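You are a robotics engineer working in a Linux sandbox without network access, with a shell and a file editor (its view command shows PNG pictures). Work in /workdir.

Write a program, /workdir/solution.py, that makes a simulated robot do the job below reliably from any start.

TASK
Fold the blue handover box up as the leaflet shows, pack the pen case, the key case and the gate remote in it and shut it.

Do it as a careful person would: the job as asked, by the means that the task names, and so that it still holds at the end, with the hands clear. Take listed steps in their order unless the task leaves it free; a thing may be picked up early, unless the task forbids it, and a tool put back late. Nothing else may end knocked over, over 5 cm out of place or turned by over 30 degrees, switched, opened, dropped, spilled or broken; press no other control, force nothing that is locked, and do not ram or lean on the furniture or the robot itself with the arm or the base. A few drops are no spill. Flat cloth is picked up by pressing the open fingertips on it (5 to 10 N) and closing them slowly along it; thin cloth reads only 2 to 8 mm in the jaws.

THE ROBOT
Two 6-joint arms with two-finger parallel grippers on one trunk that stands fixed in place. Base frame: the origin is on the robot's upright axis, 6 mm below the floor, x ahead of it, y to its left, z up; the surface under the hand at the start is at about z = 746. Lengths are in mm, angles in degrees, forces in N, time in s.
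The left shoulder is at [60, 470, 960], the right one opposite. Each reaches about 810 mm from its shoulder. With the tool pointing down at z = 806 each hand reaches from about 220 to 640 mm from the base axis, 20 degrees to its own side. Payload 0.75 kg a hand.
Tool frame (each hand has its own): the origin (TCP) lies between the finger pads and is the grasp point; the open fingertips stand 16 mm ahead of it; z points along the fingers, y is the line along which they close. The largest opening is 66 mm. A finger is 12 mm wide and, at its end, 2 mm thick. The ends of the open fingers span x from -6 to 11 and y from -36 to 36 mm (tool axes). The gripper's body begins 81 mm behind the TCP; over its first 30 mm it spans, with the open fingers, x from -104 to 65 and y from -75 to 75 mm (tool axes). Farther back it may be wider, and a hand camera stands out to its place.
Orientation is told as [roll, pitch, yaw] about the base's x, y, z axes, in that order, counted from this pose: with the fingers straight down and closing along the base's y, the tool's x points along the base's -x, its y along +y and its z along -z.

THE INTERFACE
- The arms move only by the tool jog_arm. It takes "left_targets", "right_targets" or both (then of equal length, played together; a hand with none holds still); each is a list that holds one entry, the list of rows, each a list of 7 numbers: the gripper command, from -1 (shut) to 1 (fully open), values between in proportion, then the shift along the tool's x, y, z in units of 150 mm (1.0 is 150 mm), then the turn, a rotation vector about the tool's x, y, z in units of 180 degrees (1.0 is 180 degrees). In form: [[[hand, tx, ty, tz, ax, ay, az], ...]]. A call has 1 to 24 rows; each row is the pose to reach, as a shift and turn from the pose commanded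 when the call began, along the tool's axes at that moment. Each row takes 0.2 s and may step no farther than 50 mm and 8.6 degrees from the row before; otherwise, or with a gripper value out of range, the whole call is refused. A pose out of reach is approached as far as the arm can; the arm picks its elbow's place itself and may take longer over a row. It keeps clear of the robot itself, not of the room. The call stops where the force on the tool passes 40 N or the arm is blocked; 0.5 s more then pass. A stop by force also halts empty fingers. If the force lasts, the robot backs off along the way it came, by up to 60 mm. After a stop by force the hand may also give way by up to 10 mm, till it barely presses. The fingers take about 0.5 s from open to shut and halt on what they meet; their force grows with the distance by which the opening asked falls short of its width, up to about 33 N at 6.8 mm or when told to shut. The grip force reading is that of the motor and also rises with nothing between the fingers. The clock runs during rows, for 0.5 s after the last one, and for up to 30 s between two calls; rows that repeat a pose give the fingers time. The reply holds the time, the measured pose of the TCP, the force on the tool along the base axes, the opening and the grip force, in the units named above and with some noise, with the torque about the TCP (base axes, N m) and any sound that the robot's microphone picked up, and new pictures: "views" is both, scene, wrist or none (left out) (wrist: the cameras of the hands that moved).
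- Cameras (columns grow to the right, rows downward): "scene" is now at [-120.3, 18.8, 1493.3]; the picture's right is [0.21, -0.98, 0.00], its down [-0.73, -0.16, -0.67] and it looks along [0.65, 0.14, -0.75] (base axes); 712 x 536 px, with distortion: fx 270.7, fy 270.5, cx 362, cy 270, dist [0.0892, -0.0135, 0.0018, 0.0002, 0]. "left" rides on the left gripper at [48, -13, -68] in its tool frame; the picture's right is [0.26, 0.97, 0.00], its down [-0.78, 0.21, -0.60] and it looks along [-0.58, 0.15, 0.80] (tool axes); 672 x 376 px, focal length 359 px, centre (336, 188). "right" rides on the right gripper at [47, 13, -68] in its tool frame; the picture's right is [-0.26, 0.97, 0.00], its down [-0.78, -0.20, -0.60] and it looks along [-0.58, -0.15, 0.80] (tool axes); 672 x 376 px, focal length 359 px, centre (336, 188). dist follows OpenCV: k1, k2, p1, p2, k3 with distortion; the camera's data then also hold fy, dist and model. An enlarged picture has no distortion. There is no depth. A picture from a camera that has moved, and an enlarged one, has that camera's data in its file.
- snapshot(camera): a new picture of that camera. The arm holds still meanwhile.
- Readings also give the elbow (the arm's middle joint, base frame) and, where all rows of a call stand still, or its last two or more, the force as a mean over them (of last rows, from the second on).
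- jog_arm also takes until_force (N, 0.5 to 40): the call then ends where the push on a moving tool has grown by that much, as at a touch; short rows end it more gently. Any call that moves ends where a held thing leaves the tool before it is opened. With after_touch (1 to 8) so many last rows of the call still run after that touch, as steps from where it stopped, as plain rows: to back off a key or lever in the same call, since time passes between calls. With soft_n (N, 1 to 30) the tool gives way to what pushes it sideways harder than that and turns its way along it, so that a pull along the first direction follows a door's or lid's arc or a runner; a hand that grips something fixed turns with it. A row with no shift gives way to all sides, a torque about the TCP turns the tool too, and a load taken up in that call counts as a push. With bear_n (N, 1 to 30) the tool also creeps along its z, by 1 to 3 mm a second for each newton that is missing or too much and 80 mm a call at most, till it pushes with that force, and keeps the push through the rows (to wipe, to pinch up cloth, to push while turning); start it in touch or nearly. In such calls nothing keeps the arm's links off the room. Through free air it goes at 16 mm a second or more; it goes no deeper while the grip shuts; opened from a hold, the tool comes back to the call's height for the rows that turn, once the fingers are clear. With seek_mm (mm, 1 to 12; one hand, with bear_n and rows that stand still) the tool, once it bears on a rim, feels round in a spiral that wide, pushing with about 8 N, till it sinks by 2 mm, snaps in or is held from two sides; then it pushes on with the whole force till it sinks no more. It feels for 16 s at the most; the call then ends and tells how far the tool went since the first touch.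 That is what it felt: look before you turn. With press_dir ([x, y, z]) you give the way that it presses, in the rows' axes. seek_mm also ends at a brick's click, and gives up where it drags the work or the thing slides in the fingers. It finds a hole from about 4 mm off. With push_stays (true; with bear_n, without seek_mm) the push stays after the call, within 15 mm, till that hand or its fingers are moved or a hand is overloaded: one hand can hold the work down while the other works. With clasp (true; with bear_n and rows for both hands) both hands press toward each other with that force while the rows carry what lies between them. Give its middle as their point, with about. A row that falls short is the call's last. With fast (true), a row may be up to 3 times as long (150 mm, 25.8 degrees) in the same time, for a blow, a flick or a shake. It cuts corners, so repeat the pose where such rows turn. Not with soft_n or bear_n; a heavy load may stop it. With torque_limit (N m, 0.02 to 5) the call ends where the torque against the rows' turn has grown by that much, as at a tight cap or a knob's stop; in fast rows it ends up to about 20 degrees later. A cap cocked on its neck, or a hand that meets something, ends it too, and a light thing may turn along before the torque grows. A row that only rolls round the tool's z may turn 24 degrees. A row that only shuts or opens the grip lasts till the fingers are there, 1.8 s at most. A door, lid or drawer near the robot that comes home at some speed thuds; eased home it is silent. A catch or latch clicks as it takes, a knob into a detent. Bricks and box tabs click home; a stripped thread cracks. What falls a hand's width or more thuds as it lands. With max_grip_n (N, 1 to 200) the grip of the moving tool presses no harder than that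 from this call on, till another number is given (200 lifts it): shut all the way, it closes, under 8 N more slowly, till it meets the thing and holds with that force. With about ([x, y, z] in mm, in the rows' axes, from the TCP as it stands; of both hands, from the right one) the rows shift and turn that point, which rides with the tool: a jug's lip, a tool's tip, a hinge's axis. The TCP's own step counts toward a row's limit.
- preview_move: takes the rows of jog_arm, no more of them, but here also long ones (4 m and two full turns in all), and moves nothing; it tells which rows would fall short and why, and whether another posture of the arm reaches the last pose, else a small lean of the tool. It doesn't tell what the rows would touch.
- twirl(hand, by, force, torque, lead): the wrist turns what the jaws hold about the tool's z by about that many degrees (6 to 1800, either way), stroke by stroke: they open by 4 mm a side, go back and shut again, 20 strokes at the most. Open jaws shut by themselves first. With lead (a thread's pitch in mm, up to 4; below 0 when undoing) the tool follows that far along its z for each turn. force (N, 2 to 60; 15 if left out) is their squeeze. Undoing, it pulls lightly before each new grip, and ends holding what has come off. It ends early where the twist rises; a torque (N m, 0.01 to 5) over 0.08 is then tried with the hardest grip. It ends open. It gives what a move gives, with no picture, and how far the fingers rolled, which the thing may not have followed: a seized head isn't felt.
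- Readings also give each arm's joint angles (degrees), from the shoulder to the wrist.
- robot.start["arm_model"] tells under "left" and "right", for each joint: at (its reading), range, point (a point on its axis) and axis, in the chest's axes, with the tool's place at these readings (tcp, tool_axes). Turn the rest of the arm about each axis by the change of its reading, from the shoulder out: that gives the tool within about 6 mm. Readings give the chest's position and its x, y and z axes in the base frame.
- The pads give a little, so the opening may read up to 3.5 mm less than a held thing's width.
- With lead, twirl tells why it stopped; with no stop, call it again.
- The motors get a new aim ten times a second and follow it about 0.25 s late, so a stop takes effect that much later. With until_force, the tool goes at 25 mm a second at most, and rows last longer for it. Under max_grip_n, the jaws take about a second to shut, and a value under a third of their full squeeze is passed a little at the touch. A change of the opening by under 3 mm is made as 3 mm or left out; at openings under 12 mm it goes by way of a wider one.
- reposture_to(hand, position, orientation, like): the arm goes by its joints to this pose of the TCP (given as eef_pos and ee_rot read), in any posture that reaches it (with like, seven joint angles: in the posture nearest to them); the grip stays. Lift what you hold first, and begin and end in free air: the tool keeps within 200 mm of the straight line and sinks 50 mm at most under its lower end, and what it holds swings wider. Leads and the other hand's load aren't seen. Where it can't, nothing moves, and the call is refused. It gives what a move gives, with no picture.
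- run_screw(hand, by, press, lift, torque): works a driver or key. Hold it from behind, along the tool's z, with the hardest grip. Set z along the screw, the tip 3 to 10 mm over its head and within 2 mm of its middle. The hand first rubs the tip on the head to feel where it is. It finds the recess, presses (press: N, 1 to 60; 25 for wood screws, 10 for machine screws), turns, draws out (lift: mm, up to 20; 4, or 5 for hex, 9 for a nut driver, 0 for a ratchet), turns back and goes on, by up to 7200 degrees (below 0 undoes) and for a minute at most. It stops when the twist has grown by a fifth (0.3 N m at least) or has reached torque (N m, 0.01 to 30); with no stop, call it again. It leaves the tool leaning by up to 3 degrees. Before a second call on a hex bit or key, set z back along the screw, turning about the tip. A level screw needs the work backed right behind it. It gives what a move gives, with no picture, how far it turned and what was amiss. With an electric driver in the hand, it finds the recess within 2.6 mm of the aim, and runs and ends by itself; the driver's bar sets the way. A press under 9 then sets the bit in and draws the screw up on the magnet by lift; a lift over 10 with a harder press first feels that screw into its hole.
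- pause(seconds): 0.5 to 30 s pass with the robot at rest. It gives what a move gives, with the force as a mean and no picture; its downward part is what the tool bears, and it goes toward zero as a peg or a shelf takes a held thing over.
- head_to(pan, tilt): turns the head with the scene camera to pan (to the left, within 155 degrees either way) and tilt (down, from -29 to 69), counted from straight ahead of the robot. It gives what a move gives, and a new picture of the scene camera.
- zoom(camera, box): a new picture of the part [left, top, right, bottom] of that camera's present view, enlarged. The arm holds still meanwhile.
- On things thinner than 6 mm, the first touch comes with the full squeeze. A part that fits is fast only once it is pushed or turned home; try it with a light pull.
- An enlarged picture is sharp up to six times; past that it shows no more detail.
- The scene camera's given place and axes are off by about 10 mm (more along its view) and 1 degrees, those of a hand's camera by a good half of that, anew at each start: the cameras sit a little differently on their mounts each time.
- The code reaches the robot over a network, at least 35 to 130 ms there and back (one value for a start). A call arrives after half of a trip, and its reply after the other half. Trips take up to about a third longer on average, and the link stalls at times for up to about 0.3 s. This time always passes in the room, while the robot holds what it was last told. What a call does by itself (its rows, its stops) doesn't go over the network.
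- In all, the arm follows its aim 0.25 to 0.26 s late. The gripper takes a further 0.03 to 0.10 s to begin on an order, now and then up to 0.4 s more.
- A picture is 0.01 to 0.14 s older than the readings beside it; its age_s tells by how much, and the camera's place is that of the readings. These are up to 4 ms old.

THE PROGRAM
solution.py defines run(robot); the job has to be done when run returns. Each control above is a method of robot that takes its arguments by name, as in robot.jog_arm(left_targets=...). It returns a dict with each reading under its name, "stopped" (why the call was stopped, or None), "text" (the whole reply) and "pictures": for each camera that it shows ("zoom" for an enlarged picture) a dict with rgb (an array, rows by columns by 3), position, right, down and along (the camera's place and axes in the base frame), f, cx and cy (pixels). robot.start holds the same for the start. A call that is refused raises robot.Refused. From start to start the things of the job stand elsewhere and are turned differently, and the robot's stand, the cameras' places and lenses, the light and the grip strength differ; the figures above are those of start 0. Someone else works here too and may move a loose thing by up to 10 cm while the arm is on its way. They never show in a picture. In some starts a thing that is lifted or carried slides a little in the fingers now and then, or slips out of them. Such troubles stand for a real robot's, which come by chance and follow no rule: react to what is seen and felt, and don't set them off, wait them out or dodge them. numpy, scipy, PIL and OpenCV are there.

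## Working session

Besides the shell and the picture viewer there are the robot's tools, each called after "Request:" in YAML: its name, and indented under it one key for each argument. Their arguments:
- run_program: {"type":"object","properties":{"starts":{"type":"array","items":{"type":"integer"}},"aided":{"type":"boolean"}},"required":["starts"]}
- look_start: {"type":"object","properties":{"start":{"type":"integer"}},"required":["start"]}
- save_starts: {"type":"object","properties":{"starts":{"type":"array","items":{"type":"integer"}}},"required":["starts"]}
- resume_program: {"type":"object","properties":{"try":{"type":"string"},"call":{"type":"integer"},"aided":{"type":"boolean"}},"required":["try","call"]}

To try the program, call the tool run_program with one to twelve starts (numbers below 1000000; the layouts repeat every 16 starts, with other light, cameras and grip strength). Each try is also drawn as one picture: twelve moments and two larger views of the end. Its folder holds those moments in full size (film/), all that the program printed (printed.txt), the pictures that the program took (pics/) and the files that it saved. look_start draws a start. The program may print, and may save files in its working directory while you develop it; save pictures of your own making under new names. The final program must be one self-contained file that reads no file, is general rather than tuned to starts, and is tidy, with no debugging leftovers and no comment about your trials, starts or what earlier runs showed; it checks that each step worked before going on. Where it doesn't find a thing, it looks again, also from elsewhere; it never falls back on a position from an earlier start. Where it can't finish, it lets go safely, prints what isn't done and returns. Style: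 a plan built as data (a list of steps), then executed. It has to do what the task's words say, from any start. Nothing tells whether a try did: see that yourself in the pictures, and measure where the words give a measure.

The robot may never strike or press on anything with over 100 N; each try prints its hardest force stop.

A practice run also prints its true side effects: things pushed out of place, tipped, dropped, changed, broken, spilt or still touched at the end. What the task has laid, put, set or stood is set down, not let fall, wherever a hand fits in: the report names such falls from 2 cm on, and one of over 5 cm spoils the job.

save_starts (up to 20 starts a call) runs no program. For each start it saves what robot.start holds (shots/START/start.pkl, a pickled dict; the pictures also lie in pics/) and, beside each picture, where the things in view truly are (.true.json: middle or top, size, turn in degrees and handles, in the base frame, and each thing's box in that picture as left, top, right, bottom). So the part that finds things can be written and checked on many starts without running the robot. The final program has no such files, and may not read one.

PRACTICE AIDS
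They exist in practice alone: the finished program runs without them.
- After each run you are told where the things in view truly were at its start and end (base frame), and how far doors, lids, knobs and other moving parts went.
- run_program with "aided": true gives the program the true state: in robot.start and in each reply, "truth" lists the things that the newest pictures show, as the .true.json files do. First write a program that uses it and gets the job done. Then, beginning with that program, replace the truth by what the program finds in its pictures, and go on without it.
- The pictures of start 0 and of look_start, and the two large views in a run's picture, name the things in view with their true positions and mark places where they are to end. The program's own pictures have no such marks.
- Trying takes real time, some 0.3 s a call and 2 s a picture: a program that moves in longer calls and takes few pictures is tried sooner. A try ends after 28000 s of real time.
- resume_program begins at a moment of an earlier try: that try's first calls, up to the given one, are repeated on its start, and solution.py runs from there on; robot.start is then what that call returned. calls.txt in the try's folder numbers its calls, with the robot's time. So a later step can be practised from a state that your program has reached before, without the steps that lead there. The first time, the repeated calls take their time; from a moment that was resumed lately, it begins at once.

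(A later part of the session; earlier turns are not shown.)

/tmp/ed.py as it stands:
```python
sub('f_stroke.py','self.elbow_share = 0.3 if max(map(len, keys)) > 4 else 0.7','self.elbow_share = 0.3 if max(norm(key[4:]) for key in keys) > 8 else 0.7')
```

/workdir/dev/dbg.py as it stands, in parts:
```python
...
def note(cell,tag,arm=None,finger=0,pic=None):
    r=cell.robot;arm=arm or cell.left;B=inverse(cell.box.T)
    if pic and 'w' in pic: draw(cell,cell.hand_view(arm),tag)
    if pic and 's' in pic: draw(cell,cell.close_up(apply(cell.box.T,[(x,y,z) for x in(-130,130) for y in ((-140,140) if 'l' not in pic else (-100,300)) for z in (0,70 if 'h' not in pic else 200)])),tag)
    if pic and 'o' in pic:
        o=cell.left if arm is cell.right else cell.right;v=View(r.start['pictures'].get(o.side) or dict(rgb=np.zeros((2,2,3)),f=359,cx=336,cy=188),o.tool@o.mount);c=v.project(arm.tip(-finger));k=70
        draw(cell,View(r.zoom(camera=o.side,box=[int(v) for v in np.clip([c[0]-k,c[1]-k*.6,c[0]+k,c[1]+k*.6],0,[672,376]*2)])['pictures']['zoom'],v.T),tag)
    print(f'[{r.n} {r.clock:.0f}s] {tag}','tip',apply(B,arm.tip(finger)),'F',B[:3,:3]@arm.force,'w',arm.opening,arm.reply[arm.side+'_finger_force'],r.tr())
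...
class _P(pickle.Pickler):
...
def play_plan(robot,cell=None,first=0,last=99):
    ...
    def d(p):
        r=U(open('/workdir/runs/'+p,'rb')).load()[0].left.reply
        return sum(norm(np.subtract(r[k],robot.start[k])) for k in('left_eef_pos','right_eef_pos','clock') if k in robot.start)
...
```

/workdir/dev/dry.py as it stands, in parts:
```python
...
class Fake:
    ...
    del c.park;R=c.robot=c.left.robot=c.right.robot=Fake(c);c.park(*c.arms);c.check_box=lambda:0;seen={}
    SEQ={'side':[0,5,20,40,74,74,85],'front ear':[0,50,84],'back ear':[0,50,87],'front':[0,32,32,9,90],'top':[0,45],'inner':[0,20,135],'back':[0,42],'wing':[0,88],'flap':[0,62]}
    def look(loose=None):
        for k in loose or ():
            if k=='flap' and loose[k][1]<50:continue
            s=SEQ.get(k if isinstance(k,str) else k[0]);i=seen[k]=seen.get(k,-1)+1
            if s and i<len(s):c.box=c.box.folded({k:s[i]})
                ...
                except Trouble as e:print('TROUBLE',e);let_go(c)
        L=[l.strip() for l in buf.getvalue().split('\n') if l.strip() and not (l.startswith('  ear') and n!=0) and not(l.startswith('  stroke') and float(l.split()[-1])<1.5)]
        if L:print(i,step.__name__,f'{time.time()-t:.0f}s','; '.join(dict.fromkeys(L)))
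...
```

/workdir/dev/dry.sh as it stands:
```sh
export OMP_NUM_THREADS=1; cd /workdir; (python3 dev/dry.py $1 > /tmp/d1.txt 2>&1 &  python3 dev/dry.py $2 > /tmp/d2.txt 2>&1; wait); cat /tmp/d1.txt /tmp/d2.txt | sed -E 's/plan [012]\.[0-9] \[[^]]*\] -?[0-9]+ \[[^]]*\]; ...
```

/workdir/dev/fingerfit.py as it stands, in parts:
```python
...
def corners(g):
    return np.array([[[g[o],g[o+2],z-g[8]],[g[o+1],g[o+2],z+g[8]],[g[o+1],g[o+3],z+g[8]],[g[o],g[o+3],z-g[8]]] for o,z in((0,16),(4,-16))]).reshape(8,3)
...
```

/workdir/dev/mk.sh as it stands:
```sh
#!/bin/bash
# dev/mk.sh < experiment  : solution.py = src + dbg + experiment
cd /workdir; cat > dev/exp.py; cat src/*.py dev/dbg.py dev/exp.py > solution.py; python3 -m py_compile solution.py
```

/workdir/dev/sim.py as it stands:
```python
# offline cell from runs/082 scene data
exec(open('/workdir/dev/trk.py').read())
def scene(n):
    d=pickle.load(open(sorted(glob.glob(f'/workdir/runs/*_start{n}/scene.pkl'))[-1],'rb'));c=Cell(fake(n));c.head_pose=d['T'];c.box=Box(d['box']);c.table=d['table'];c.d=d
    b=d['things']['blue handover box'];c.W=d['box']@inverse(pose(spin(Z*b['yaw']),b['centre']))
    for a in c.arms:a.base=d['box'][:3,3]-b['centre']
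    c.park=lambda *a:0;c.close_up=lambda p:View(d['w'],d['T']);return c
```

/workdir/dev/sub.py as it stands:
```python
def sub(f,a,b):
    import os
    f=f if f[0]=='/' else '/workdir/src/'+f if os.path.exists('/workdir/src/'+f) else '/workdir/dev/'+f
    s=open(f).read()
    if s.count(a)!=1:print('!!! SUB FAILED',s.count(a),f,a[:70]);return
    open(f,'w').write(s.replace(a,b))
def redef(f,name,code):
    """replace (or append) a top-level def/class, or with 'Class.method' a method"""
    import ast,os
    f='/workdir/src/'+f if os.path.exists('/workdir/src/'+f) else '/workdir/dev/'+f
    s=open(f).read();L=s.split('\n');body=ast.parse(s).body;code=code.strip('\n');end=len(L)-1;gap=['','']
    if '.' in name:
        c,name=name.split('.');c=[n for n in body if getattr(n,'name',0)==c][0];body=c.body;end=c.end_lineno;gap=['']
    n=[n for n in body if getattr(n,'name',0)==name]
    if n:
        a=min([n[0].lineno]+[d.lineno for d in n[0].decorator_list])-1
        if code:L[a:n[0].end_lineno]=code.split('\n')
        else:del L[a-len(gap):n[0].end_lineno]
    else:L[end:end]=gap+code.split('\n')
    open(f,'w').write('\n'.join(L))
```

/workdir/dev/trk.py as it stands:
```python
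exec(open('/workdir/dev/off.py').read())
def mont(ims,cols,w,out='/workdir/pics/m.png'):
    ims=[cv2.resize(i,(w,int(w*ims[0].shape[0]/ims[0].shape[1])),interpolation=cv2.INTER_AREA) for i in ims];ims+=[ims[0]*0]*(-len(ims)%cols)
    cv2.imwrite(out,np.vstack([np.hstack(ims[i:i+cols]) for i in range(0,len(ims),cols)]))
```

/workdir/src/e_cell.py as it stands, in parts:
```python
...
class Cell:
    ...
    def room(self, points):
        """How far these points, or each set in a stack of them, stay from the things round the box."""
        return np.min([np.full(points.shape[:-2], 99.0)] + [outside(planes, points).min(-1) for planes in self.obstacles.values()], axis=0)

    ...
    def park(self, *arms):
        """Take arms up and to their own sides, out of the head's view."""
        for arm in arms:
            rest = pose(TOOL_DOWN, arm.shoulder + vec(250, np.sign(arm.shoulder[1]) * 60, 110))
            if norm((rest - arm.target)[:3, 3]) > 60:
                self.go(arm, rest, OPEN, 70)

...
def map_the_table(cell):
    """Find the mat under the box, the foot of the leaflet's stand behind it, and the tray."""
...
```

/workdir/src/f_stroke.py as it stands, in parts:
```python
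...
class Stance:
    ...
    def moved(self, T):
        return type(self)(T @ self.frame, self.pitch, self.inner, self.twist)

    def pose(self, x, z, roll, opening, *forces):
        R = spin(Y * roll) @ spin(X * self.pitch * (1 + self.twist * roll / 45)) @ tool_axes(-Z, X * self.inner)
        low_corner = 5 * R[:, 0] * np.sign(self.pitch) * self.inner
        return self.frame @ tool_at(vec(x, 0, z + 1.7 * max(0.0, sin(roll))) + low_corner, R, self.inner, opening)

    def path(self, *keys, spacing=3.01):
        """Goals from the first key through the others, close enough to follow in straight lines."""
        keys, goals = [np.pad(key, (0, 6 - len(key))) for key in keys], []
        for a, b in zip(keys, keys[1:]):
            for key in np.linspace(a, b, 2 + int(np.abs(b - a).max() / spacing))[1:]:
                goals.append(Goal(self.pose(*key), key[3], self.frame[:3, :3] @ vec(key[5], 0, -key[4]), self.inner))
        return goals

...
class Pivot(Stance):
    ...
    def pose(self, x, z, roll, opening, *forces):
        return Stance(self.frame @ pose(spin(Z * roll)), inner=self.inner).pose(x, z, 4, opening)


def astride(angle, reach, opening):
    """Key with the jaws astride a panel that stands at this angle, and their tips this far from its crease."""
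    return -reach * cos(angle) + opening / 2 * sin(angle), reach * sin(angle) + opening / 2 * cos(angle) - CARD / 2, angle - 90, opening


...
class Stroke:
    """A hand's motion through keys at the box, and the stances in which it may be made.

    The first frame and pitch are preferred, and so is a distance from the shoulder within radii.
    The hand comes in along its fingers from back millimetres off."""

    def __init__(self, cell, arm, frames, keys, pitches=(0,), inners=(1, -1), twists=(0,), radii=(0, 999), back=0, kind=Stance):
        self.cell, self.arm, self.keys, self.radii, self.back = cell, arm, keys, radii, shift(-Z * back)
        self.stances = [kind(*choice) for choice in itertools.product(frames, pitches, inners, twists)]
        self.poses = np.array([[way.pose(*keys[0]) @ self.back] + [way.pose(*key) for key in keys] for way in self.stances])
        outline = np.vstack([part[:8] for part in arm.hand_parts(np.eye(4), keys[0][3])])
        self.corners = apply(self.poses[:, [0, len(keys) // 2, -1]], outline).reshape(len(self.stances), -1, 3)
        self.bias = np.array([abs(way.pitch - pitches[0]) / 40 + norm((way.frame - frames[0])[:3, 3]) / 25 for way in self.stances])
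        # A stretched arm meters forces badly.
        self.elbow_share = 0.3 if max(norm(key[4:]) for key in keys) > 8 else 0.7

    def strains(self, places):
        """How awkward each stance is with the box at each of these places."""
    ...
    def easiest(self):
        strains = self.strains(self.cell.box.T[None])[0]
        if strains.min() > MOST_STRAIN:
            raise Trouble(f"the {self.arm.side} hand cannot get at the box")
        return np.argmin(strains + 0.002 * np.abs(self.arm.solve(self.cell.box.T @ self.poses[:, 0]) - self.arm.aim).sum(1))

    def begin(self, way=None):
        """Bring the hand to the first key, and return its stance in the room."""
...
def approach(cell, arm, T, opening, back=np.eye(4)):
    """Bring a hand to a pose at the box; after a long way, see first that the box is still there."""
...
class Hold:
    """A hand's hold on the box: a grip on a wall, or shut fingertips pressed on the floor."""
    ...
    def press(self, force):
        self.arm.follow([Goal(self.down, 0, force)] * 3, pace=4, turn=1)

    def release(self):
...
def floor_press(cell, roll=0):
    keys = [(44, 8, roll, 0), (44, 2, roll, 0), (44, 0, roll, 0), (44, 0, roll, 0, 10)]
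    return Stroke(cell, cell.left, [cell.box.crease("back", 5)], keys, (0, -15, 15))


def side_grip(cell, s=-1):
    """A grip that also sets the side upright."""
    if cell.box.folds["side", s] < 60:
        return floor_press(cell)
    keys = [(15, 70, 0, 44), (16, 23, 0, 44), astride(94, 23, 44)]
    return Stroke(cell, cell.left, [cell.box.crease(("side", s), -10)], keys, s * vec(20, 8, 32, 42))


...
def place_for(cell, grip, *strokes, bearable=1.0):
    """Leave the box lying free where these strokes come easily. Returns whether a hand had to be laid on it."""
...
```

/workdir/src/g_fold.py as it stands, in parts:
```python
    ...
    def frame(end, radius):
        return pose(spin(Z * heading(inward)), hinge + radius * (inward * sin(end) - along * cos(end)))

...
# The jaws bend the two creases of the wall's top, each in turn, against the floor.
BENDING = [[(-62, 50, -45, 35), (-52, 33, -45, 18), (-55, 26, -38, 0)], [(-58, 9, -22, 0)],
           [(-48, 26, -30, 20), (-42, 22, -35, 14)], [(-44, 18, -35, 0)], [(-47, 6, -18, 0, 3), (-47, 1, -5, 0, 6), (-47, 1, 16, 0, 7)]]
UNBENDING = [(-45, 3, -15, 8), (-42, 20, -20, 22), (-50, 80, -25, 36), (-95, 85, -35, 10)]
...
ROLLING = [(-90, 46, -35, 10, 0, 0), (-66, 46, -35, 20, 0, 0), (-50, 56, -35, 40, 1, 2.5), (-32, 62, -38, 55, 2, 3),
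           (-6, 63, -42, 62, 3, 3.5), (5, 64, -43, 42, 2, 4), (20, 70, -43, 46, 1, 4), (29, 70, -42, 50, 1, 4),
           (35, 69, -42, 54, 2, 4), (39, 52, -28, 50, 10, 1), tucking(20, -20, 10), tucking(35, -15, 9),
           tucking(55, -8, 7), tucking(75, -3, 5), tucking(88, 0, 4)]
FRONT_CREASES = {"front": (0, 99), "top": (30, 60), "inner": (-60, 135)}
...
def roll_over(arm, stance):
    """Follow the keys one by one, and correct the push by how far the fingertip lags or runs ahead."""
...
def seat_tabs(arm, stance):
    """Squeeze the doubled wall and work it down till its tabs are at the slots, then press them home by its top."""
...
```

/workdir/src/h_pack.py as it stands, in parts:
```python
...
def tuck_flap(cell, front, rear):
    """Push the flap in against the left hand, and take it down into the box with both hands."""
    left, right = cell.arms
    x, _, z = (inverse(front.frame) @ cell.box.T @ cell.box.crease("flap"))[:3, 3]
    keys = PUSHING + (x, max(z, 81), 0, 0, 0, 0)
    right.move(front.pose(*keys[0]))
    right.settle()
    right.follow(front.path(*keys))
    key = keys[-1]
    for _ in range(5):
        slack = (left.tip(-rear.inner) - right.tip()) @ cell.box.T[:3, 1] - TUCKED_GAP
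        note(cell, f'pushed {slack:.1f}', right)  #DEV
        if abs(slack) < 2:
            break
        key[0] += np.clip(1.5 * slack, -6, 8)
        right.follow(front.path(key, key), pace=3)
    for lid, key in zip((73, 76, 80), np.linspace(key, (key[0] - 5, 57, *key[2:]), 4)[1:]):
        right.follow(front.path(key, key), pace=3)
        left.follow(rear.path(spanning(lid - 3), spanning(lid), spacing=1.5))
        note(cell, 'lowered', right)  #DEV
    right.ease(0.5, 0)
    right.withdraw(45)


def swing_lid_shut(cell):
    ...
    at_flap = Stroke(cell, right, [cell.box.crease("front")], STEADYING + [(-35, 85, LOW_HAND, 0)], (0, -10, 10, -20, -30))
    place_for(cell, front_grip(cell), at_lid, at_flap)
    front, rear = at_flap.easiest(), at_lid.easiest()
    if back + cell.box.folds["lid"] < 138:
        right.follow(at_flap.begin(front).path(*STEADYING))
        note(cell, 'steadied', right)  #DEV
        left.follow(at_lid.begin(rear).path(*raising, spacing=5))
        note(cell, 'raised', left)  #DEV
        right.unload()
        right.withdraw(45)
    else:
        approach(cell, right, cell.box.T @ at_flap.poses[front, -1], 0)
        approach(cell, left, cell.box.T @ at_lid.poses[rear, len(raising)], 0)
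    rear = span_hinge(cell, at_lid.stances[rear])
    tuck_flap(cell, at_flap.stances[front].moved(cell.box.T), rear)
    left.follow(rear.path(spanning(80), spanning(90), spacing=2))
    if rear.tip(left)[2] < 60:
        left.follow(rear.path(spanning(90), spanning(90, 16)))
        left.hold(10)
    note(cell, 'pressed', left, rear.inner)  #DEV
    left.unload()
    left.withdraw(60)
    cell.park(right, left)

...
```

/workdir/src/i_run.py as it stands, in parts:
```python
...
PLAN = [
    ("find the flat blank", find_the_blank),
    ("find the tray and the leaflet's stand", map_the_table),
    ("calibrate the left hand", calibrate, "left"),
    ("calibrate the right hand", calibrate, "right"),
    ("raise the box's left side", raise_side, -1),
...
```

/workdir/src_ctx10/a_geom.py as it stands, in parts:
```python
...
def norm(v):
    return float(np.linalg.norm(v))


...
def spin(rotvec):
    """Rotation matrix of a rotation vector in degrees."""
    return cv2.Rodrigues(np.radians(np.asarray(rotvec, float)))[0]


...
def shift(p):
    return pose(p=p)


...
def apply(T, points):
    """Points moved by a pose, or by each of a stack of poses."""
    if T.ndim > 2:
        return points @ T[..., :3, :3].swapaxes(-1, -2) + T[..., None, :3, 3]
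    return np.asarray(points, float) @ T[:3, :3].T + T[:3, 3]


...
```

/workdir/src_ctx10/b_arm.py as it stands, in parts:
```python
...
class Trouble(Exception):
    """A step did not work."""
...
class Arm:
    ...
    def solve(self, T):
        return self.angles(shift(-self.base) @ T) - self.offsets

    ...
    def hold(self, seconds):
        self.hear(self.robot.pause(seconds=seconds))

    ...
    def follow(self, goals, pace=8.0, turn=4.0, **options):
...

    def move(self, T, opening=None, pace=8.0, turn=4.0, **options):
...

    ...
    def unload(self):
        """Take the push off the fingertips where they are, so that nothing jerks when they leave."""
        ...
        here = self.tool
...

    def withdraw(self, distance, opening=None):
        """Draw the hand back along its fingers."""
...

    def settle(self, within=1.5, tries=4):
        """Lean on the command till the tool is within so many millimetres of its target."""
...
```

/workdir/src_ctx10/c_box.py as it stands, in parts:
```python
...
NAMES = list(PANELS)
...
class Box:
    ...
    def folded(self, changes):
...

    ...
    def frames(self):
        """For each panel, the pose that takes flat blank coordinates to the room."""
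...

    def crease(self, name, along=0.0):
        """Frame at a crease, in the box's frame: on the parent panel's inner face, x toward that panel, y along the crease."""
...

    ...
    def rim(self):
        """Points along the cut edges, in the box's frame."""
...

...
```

```bash
cd /workdir && cp -r src src_ctx11 && bash dev/ed.sh <<'E'
redef('g_fold','bend_top','''
def anchor_for(cell, stroke):
    """Place the box for a stroke of the right hand, and hold its floor down with the left."""
    anchor = floor_press(cell, -30)
    if not cell.hold or cell.hold.opening or stroke.strains(cell.box.T[None]).min() > 1.5:
        place_for(cell, side_grip(cell), anchor, stroke)
        Hold(anchor).press(-26 * Z - 5 * cell.box.T[:3, 1])
        cell.look()


def bend_top(cell):
    cell.look(FRONT_CREASES)
    arm, box = cell.right, cell.box
    if box.folds["top"] + box.folds["inner"] > 35:
        return
    last = (*astride(box.folds["front"], 118, 45)[:2], -45, 45)
    stroke = Stroke(cell, arm, [box.crease("front", along) for along in (-10, -45)], sum(BENDING, [last]), (-25, -15, -33, -40))
    anchor_for(cell, stroke)
    stance = stroke.begin()
    for keys in BENDING:
        arm.follow(stance.path(last, *keys, spacing=2.5), max_grip_n=200)
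        last = keys[-1]
        note(cell, 'bent', arm, stance.inner)  #DEV
    arm.hold(9)
    note(cell, 'bent', arm, stance.inner)  #DEV
    arm.follow(stance.path(last, *UNBENDING, spacing=4))
''')
redef('g_fold','lock_front','''
def lock_front(cell):
    """The left hand holds the floor down, while the right rolls the inner wall over the front ears."""
    cell.look(FRONT_CREASES)
    arm, box = cell.right, cell.box
    stroke = Stroke(cell, arm, [box.crease("front", along) for along in (-20, -33)], ROLLING, (-25, -15, -35, -42), (1,), (1, 1.35, 0.65))
    anchor_for(cell, stroke)
    if box.folds["front"] > 82:
        stance = stroke.stances[stroke.easiest()].moved(cell.box.T)
        approach(cell, arm, stance.pose(24, 66, 0, 36), 36)
        arm.move(stance.pose(24, 16, 0, 36))
    else:
        stance = stroke.begin()
        roll_over(arm, stance)
    seat_tabs(arm, stance)
    cell.park(arm)
    cell.hold.release()
    cell.look(FRONT_CREASES)
    if not arm.clicks or cell.box.folds["front"] < 82:
        raise Trouble("the front wall has not locked")
    cell.box = cell.box.folded(dict.fromkeys([*FRONT_CREASES, *itertools.product(("side", "front ear"), (-1, 1))], 90))
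''')
sub('i_run','''    ("roll the inner wall over into its slots", lock_front),''','''    ("crease the front wall's top", bend_top),
    ("roll the inner wall over into its slots", lock_front),''')
E
cat dev/ed.sh | head -30
sed -i "s/'front':\[0,32,32,9,90\],'top':\[0,45\],'inner':\[0,20,135\]/'front':[0,32,32,9,90],'top':[0,45],'inner':[0,20,135]/" dev/dry.py; bash dev/dry.sh "6" "1"
```

```text
#!/bin/bash
cd /workdir; cat > /tmp/ed.py; python3 -c "exec(open('dev/sub.py').read());exec(open('/tmp/ed.py').read())"
##### 6 [448. 215.] 17 tray [405. -97.]
14 lock_front 8s plan 22.4 [388. 140.] 7 [0.0, 0.0, 20.1, 1.2]; TROUBLE the right hand cannot get at the box
17 raise_back 1s stroke right -40 1 0 2.4
21 pack 2s transfer -27 -1 8.8 left 20
22 pack 1s transfer -14 1 0.4 left 0
23 pack 2s transfer 40 -1 5.4 left 0
25 shut_lid 1s stroke right 0 1 0 1.5; ROOM right -15 tray 18; ROOM right -15 tray 0
calls 372 clock 1042
##### 1 [517. 209.] -28 tray [324. -82.]
4 raise_side 1s stroke left 0 1 0 1.4; stroke left 0 1 0 1.2; stroke left 0 1 0 1.1
14 lock_front 4s plan 5.4 [472. 104.] 22 [0.0, 0.0, 3.0, 0.4]; stroke right -25 1 0 3.0; ROOM right -1 tray 14; ROOM right -10 tray 20; ROOM right -3 tray 13
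18 fold_wing 1s ROOM left -12 plate 0
21 pack 2s transfer -14 -1 7.6 left 20
22 pack 1s transfer 0 1 0.0 left 0
23 pack 1s transfer 14 1 2.2 left -11
25 shut_lid 1s ROOM right -1 tray 18; ROOM right -1 tray 0
calls 386 clock 1090Traceback (most recent call last):
  File "<string>", line 1, in <module>
    exec(open('dev/sub.py').read());exec(open('/tmp/ed.py').read())
                                    ~~~~^^^^^^^^^^^^^^^^^^^^^^^^^^^
  File "<string>", line 1, in <module>
    exec(open('dev/sub.py').read());exec(open('/tmp/ed.py').read())
    ...<25 lines>...
    
  File "<string>", line 11, in redef
FileNotFoundError: [Errno 2] No such file or directory: '/workdir/dev/g_fold'
```

```bash
cd /workdir && cat dev/sub.py; sed -i "s/'g_fold'/'..\/src\/g_fold.py'/; s/'i_run'/'..\/src\/i_run.py'/" /tmp/ed.py; cp /tmp/ed.py /tmp/ed1.py; bash dev/ed.sh < /tmp/ed1.py; bash dev/dry.sh "6" "1"
```

```text
def sub(f,a,b):
    import os
    f=f if f[0]=='/' else '/workdir/src/'+f if os.path.exists('/workdir/src/'+f) else '/workdir/dev/'+f
    s=open(f).read()
    if s.count(a)!=1:print('!!! SUB FAILED',s.count(a),f,a[:70]);return
    open(f,'w').write(s.replace(a,b))
def redef(f,name,code):
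    """replace (or append) a top-level def/class, or with 'Class.method' a method"""
    import ast,os
    f='/workdir/src/'+f if os.path.exists('/workdir/src/'+f) else '/workdir/dev/'+f
    s=open(f).read();L=s.split('\n');body=ast.parse(s).body;code=code.strip('\n');end=len(L)-1;gap=['','']
    if '.' in name:
        c,name=name.split('.');c=[n for n in body if getattr(n,'name',0)==c][0];body=c.body;end=c.end_lineno;gap=['']
    n=[n for n in body if getattr(n,'name',0)==name]
    if n:
        a=min([n[0].lineno]+[d.lineno for d in n[0].decorator_list])-1
        if code:L[a:n[0].end_lineno]=code.split('\n')
        else:del L[a-len(gap):n[0].end_lineno]
    else:L[end:end]=gap+code.split('\n')
    open(f,'w').write('\n'.join(L))
##### 6 [448. 215.] 17 tray [405. -97.]
14 bend_top 3s plan 8.1 [388. 200.] 47 [0.0, 0.4, 6.9]; stroke right -40 1 0 6.9; ROOM right 2 tray 0; ROOM right 1 tray 0
15 lock_front 3s TROUBLE the right hand cannot get at the box; 
22 pack 2s transfer -27 -1 7.8 left 20
23 pack 1s transfer -14 1 0.4 left 0
24 pack 2s transfer 40 -1 5.4 left 0
26 shut_lid 1s stroke right 0 1 0 1.5; ROOM right -13 tray 18; ROOM right -13 tray 0
calls 385 clock 1092
##### 1 [517. 209.] -28 tray [324. -82.]
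4 raise_side 1s stroke left 0 1 0 1.4; stroke left 0 1 0 1.2; stroke left 0 1 0 1.1
15 lock_front 1s stroke right -42 1 0.65 9.6; JUMP right [ 1.  2.  5. 30.  7. 31.]; ROOM right 2 tray 8; JUMP right [ 1.  2.  5. 30.  7. 30.]; ROOM right -12 tray 14; ROOM right -21 tray 20; ROOM right -11 tray 13; ROOM 
19 fold_wing 1s ROOM left -12 plate 0
22 pack 2s transfer -14 -1 7.6 left 20
23 pack 1s transfer 0 1 0.0 left 0
24 pack 1s transfer 14 1 2.2 left -11
26 shut_lid 1s ROOM right -1 tray 18; ROOM right -1 tray 0
calls 397 clock 1115
```

```bash
cd /workdir && bash dev/ed.sh <<'E'
redef('g_fold.py','anchor_for','''
def anchor_for(cell, stroke):
    """Place the box for a stroke of the right hand, and hold its floor down with the left."""
    if cell.hold and not cell.hold.opening:
        if stroke.strains(cell.box.T[None]).min() < 1.5:
            return
        cell.hold.release()
        cell.look()
    anchor = floor_press(cell, -30)
    place_for(cell, side_grip(cell), anchor, stroke)
    Hold(anchor).press(-26 * Z - 5 * cell.box.T[:3, 1])
    cell.look()
''')
sub('g_fold.py','for along in (-10, -45)], sum(BENDING, [last]), (-25, -15, -33, -40))','for along in (-10, -40, -65)], sum(BENDING, [last]), (-25, -15, -33, -40))')
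E
bash dev/dry.sh "6 0 2" "1 4 3" | grep -E '^(#|14|15)'
```

```text
##### 6 [448. 215.] 17 tray [405. -97.]
14 bend_top 2s plan 7.2 [388. 215.] 47 [0.2, 0.4, 5.8]; stroke right -40 1 0 5.8; ROOM right 5 tray 0; ROOM right 4 tray 0
##### 0 [459. 181.] -7 tray [ 466. -174.]
##### 2 [401. 182.] 13 tray [ 342. -160.]
##### 1 [517. 209.] -28 tray [324. -82.]
15 lock_front 2s ROOM right -1 tray 14; ROOM right -10 tray 20; ROOM right -3 tray 13
##### 4 [438.  76.] -2 tray [ 382. -262.]
##### 3 [361. 154.] 25 tray [ 375. -201.]
```

```bash
cd /workdir && cat > /tmp/l6.py <<'E'
exec(open('/workdir/dev/sim.py').read())
import contextlib
ims=[]
for n in (6,1,10,5):
    c=scene(n)
    ims.append(cv2.resize(c.d['w']['rgb'][...,::-1],(700,380)))
cv2.imwrite('/workdir/pics/m2.png',np.vstack([np.hstack(ims[:2]),np.hstack(ims[2:])]))
E
python3 /tmp/l6.py
```

```text
(no output)
```

View /workdir/pics/m2.png

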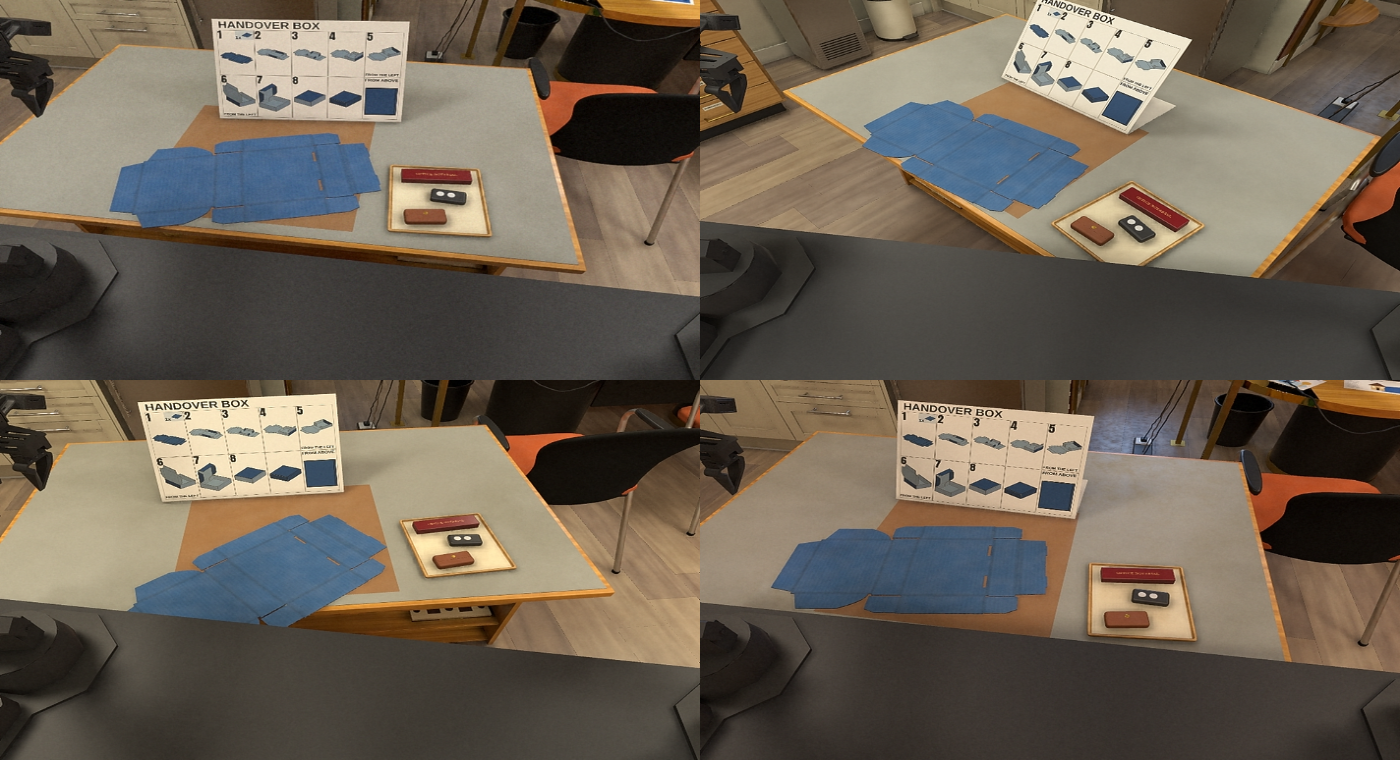

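```bash
cd /workdir && bash dev/ed.sh <<'E'
sub('g_fold.py','''    stroke = Stroke(cell, arm, [box.crease("front", along) for along in (-10, -40, -65)], sum(BENDING, [last]), (-25, -15, -33, -40))''',
'''    frames = [box.crease("front", along) for along in (-10, -40, -60)]
    stroke = Stroke(cell, arm, frames, sum(BENDING, [last]), (-25, -15, -33), twists=(0, 0.6))''')
sub('f_stroke.py','''        self.bias = np.array([abs(way.pitch - pitches[0]) / 40 + norm((way.frame - frames[0])[:3, 3]) / 25 for way in self.stances])''',
'''        self.bias = np.array([abs(way.pitch - pitches[0]) / 40 + abs(way.twist - twists[0]) + norm((way.frame - frames[0])[:3, 3]) / 25
                              for way in self.stances])''')
sub('f_stroke.py','The first frame and pitch are preferred','The first frame, pitch and twist are preferred')
E
sed -i 's/float(l.split()\[-1\])<1.5/float(l.split()[-1])<1.0/' dev/dry.py
bash dev/dry.sh "6 5" "1 10" | grep -E '^(#|14|15)'
```

```text
##### 6 [448. 215.] 17 tray [405. -97.]
14 bend_top 4s plan 7.2 [388. 200.] 27 [0.3, 0.0, 5.8]; stroke right -33 1 0.6 5.8
15 lock_front 4s stroke right -42 1 0.65 1.4
##### 5 [399. 270.] 8 tray [341. -96.]
##### 1 [517. 209.] -28 tray [324. -82.]
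14 bend_top 3s plan 3.0 [442. 119.] 32 [0.0, 0.4, 2.0]; stroke right -25 1 0 2.0
15 lock_front 3s stroke right -42 1 0.65 1.4; ROOM right -1 tray 14; ROOM right -10 tray 20; ROOM right -3 tray 13
##### 10 [416. 190.] 50 tray [ 530. -136.]
14 bend_top 2s stroke right -33 1 0.6 1.0
```

```bash
cd /workdir && cat > /tmp/l6.py <<'E'
exec(open('/workdir/dev/sim.py').read())
import contextlib
c=scene(6)
map_the_table(c)
c.box=c.box.folded({k:86 for k in NAMES if k[0] in('side','front ear','back ear')}).folded({'front':32})
box=c.box
last = (*astride(box.folds["front"], 118, 45)[:2], -45, 45)
frames = [box.crease("front", along) for along in (-10, -40, -60)]
st = Stroke(c, c.right, frames, sum(BENDING, [last]), (-25, -15, -33), twists=(0, 0.6))
for x,y,yaw in((388,200,27),(388,200,7),(388,185,47),(420,185,27)):
    T=pose(spin(Z*yaw),(x,y,box.T[2,3]));s=st.strains(T[None])[0];w=s.argmin();q=c.right.solve(T@st.poses[w]);S=st.stances[w]
    print(x,y,yaw,s[w].round(1),S.pitch,S.inner,S.twist,S.frame[:3,3],'bias',st.bias[w].round(1),'room',c.room(apply(T,st.corners[w])).round(),'box',c.room(apply(T,box.rim())).round(),q.min(0).round(),q.max(0).round())
E
python3 /tmp/l6.py
```

```text
map 0.22 [498.1 260.1] 0 0.6 [405.1 -96.9] 93
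stand 166.2136850030219 5
388 200 27 5.8 -33 1 0.6 [-60.  -79.    1.5] bias 2.8 room 14.0 box 35.0 [ 41.  48.  55. -50.  28. -19.] [70. 62. 73. 60. 51. 65.]
388 200 7 43.0 -33 1 0.6 [-60.  -79.    1.5] bias 2.8 room 24.0 box 45.0 [ 51.  36.  25. -43.  12. -28.] [ 76.  77. 100.  87.  79.  84.]
388 185 47 7.2 -33 1 0 [-60.  -79.    1.5] bias 2.2 room 9.0 box 35.0 [ 36.  57.  55. -35.  28. -38.] [61. 61. 63. 68. 50. 32.]
420 185 27 16.3 -33 1 0.6 [-40.  -79.    1.5] bias 2.0 room 7.0 box 29.0 [ 37.  56.  47. -47.  34. -13.] [65. 66. 59. 54. 53. 58.]
```

```bash
cd /workdir && bash dev/ed.sh <<'E'
redef('g_fold.py','bend_top','''
def bend_top(cell):
    arm = cell.right
    for _ in range(3):
        cell.look(FRONT_CREASES)
        if cell.box.folds["top"] + cell.box.folds["inner"] > 35:
            return
        entry = (*astride(cell.box.folds["front"], 118, 45)[:2], -45, 45)
        frames = [cell.box.crease("front", along) for along in (-10, -40, -60)]
        stroke = Stroke(cell, arm, frames, [entry] + BENDING, (-25, -15, -33), twists=(0, 0.6))
        anchor_for(cell, stroke)
        stance = stroke.begin()
        arm.follow(stance.path(*stroke.keys, spacing=2.5), max_grip_n=200)
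        arm.hold(9)
        note(cell, 'bent', arm, stance.inner)  #DEV
        arm.follow(stance.path(BENDING[-1], *UNBENDING, spacing=4))
    raise Trouble("the wall's top takes no crease")
''')
sub('g_fold.py','''BENDING = [[(-62, 50, -45, 35), (-52, 33, -45, 18), (-55, 26, -38, 0)], [(-58, 9, -22, 0)],
           [(-48, 26, -30, 20), (-42, 22, -35, 14)], [(-44, 18, -35, 0)], [(-47, 6, -18, 0, 3), (-47, 1, -5, 0, 6), (-47, 1, 16, 0, 7)]]''',
'''BENDING = [(-62, 50, -45, 35), (-52, 33, -45, 18), *[(-55, 26, -38, 0)] * 4, *[(-58, 9, -22, 0)] * 4, (-48, 26, -30, 20),
           *[(-42, 22, -35, 14)] * 3, *[(-44, 18, -35, 0)] * 4, (-47, 6, -18, 0, 3), (-47, 1, -5, 0, 6), (-47, 1, 16, 0, 7)]''')
sub('h_pack.py','''        right.unload()
        right.withdraw(45)
    else:''','''        right.unload()
        note(cell, 'unloaded', right)  #DEV
        right.move(shift(Z * 5) @ right.target, pace=2)
        right.settle()
        note(cell, 'lifted', right)  #DEV
        right.withdraw(80)
        note(cell, 'away', left)  #DEV
    else:''')
sub('h_pack.py','''        if abs(slack) < 2:
            break
        key[0] += np.clip(1.5 * slack, -6, 8)
        right.follow(front.path(key, key), pace=3)
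''','''        if not 2 < abs(slack) < 25:
            break
        key[0] += np.clip(1.5 * slack, -6, 8)
        right.follow(front.path(key, key), pace=3)
    if slack > 8:
        raise Trouble("the flap does not give")
''')
E
sed -i "s/'front':\[0,32,32,9,90\],'top':\[0,45\],'inner':\[0,20,135\]/'front':[0,32,32,9,9,90],'top':[0,45],'inner':[0,20,20,135]/" dev/dry.py
bash dev/dry.sh "7 8" "14 2"; grep -n "bent\|TXT" runs/085_start4/log.txt | cut -c1-200 | head -20
```

```text
##### 7 [406.  28.] 1 tray [ 397. -315.]
5 overbend_side 2s ROOM left -6 plate 0; ROOM left -5 plate 0; ROOM left -5 plate 8
calls 423 clock 1194
##### 8 [453. 254.] -169 tray [ 536. -169.]
13 raise_front 3s plan 3.1 [423. 224.] 11 [0.0, 0.0]
22 pack 2s plan 3.7 [423.  59.] 51 [0.0, 2.9]; transfer 27 1 2.9 right 11
26 shut_lid 2s ROOM right -10 tray 18; ROOM right -10 tray 0
calls 391 clock 1143
Traceback (most recent call last):
  File "/workdir/dev/dry.py", line 26, in <module>
    c=CELL[0]=scene(n)
              ~~~~~^^^
  File "<string>", line 4, in scene
IndexError: list index out of range
10:[440 1032s] bent tip [  -4.5 -135.    33.4] F [-3.  -1.6  1.2] w 2.5 15.5 box[375, 137, 749],31,t0 L=86.3 R=87.5 LF=77.5 RF=85.1 LB=85.1 RB=90.3 F=24.1 T=11.3 I=12.8 LW~-1.5
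11:[441 1034s] bent tip [  -3.9 -137.5   17.1] F [-6.6 -1.8  6. ] w 2.7 16.2 box[375, 137, 749],31,t0 F=5.6 T=13.4 I=43.8
12:[442 1037s] bent tip [  -6.6 -121.7   25. ] F [-1.1 -0.5  1.8] w 15.0 0.2 box[375, 137, 749],31,t0 F=22.8 T=1.4 I=19.2
13:[443 1039s] bent tip [  -6.6 -125.1   20.8] F [-9.1 -3.   4.6] w 3.9 23.9 box[375, 138, 749],31,t0 F=21.1 T=9.7 I=25.2
14:[444 1044s] bent tip [  -5.5 -126.     3.8] F [-1.7 -1.   7.3] w 3.8 24.5 box[376, 138, 749],31,t0 F=-0.0 T=80.5 I=27.0
15:[445 1053s] bent tip [  -5.5 -125.9    3.9] F [ 2.3 -0.3  7.3] w 3.6 23.9 box[376, 138, 749],31,t0 T=81.7
17:SAVED bent at call 448
38:  TXT 476 heard: click, click
```

```bash
cd /workdir
bash dev/mk.sh <<'E'
@experiment
def run(robot): play_plan(robot)
E
```

```text
(no output)
```

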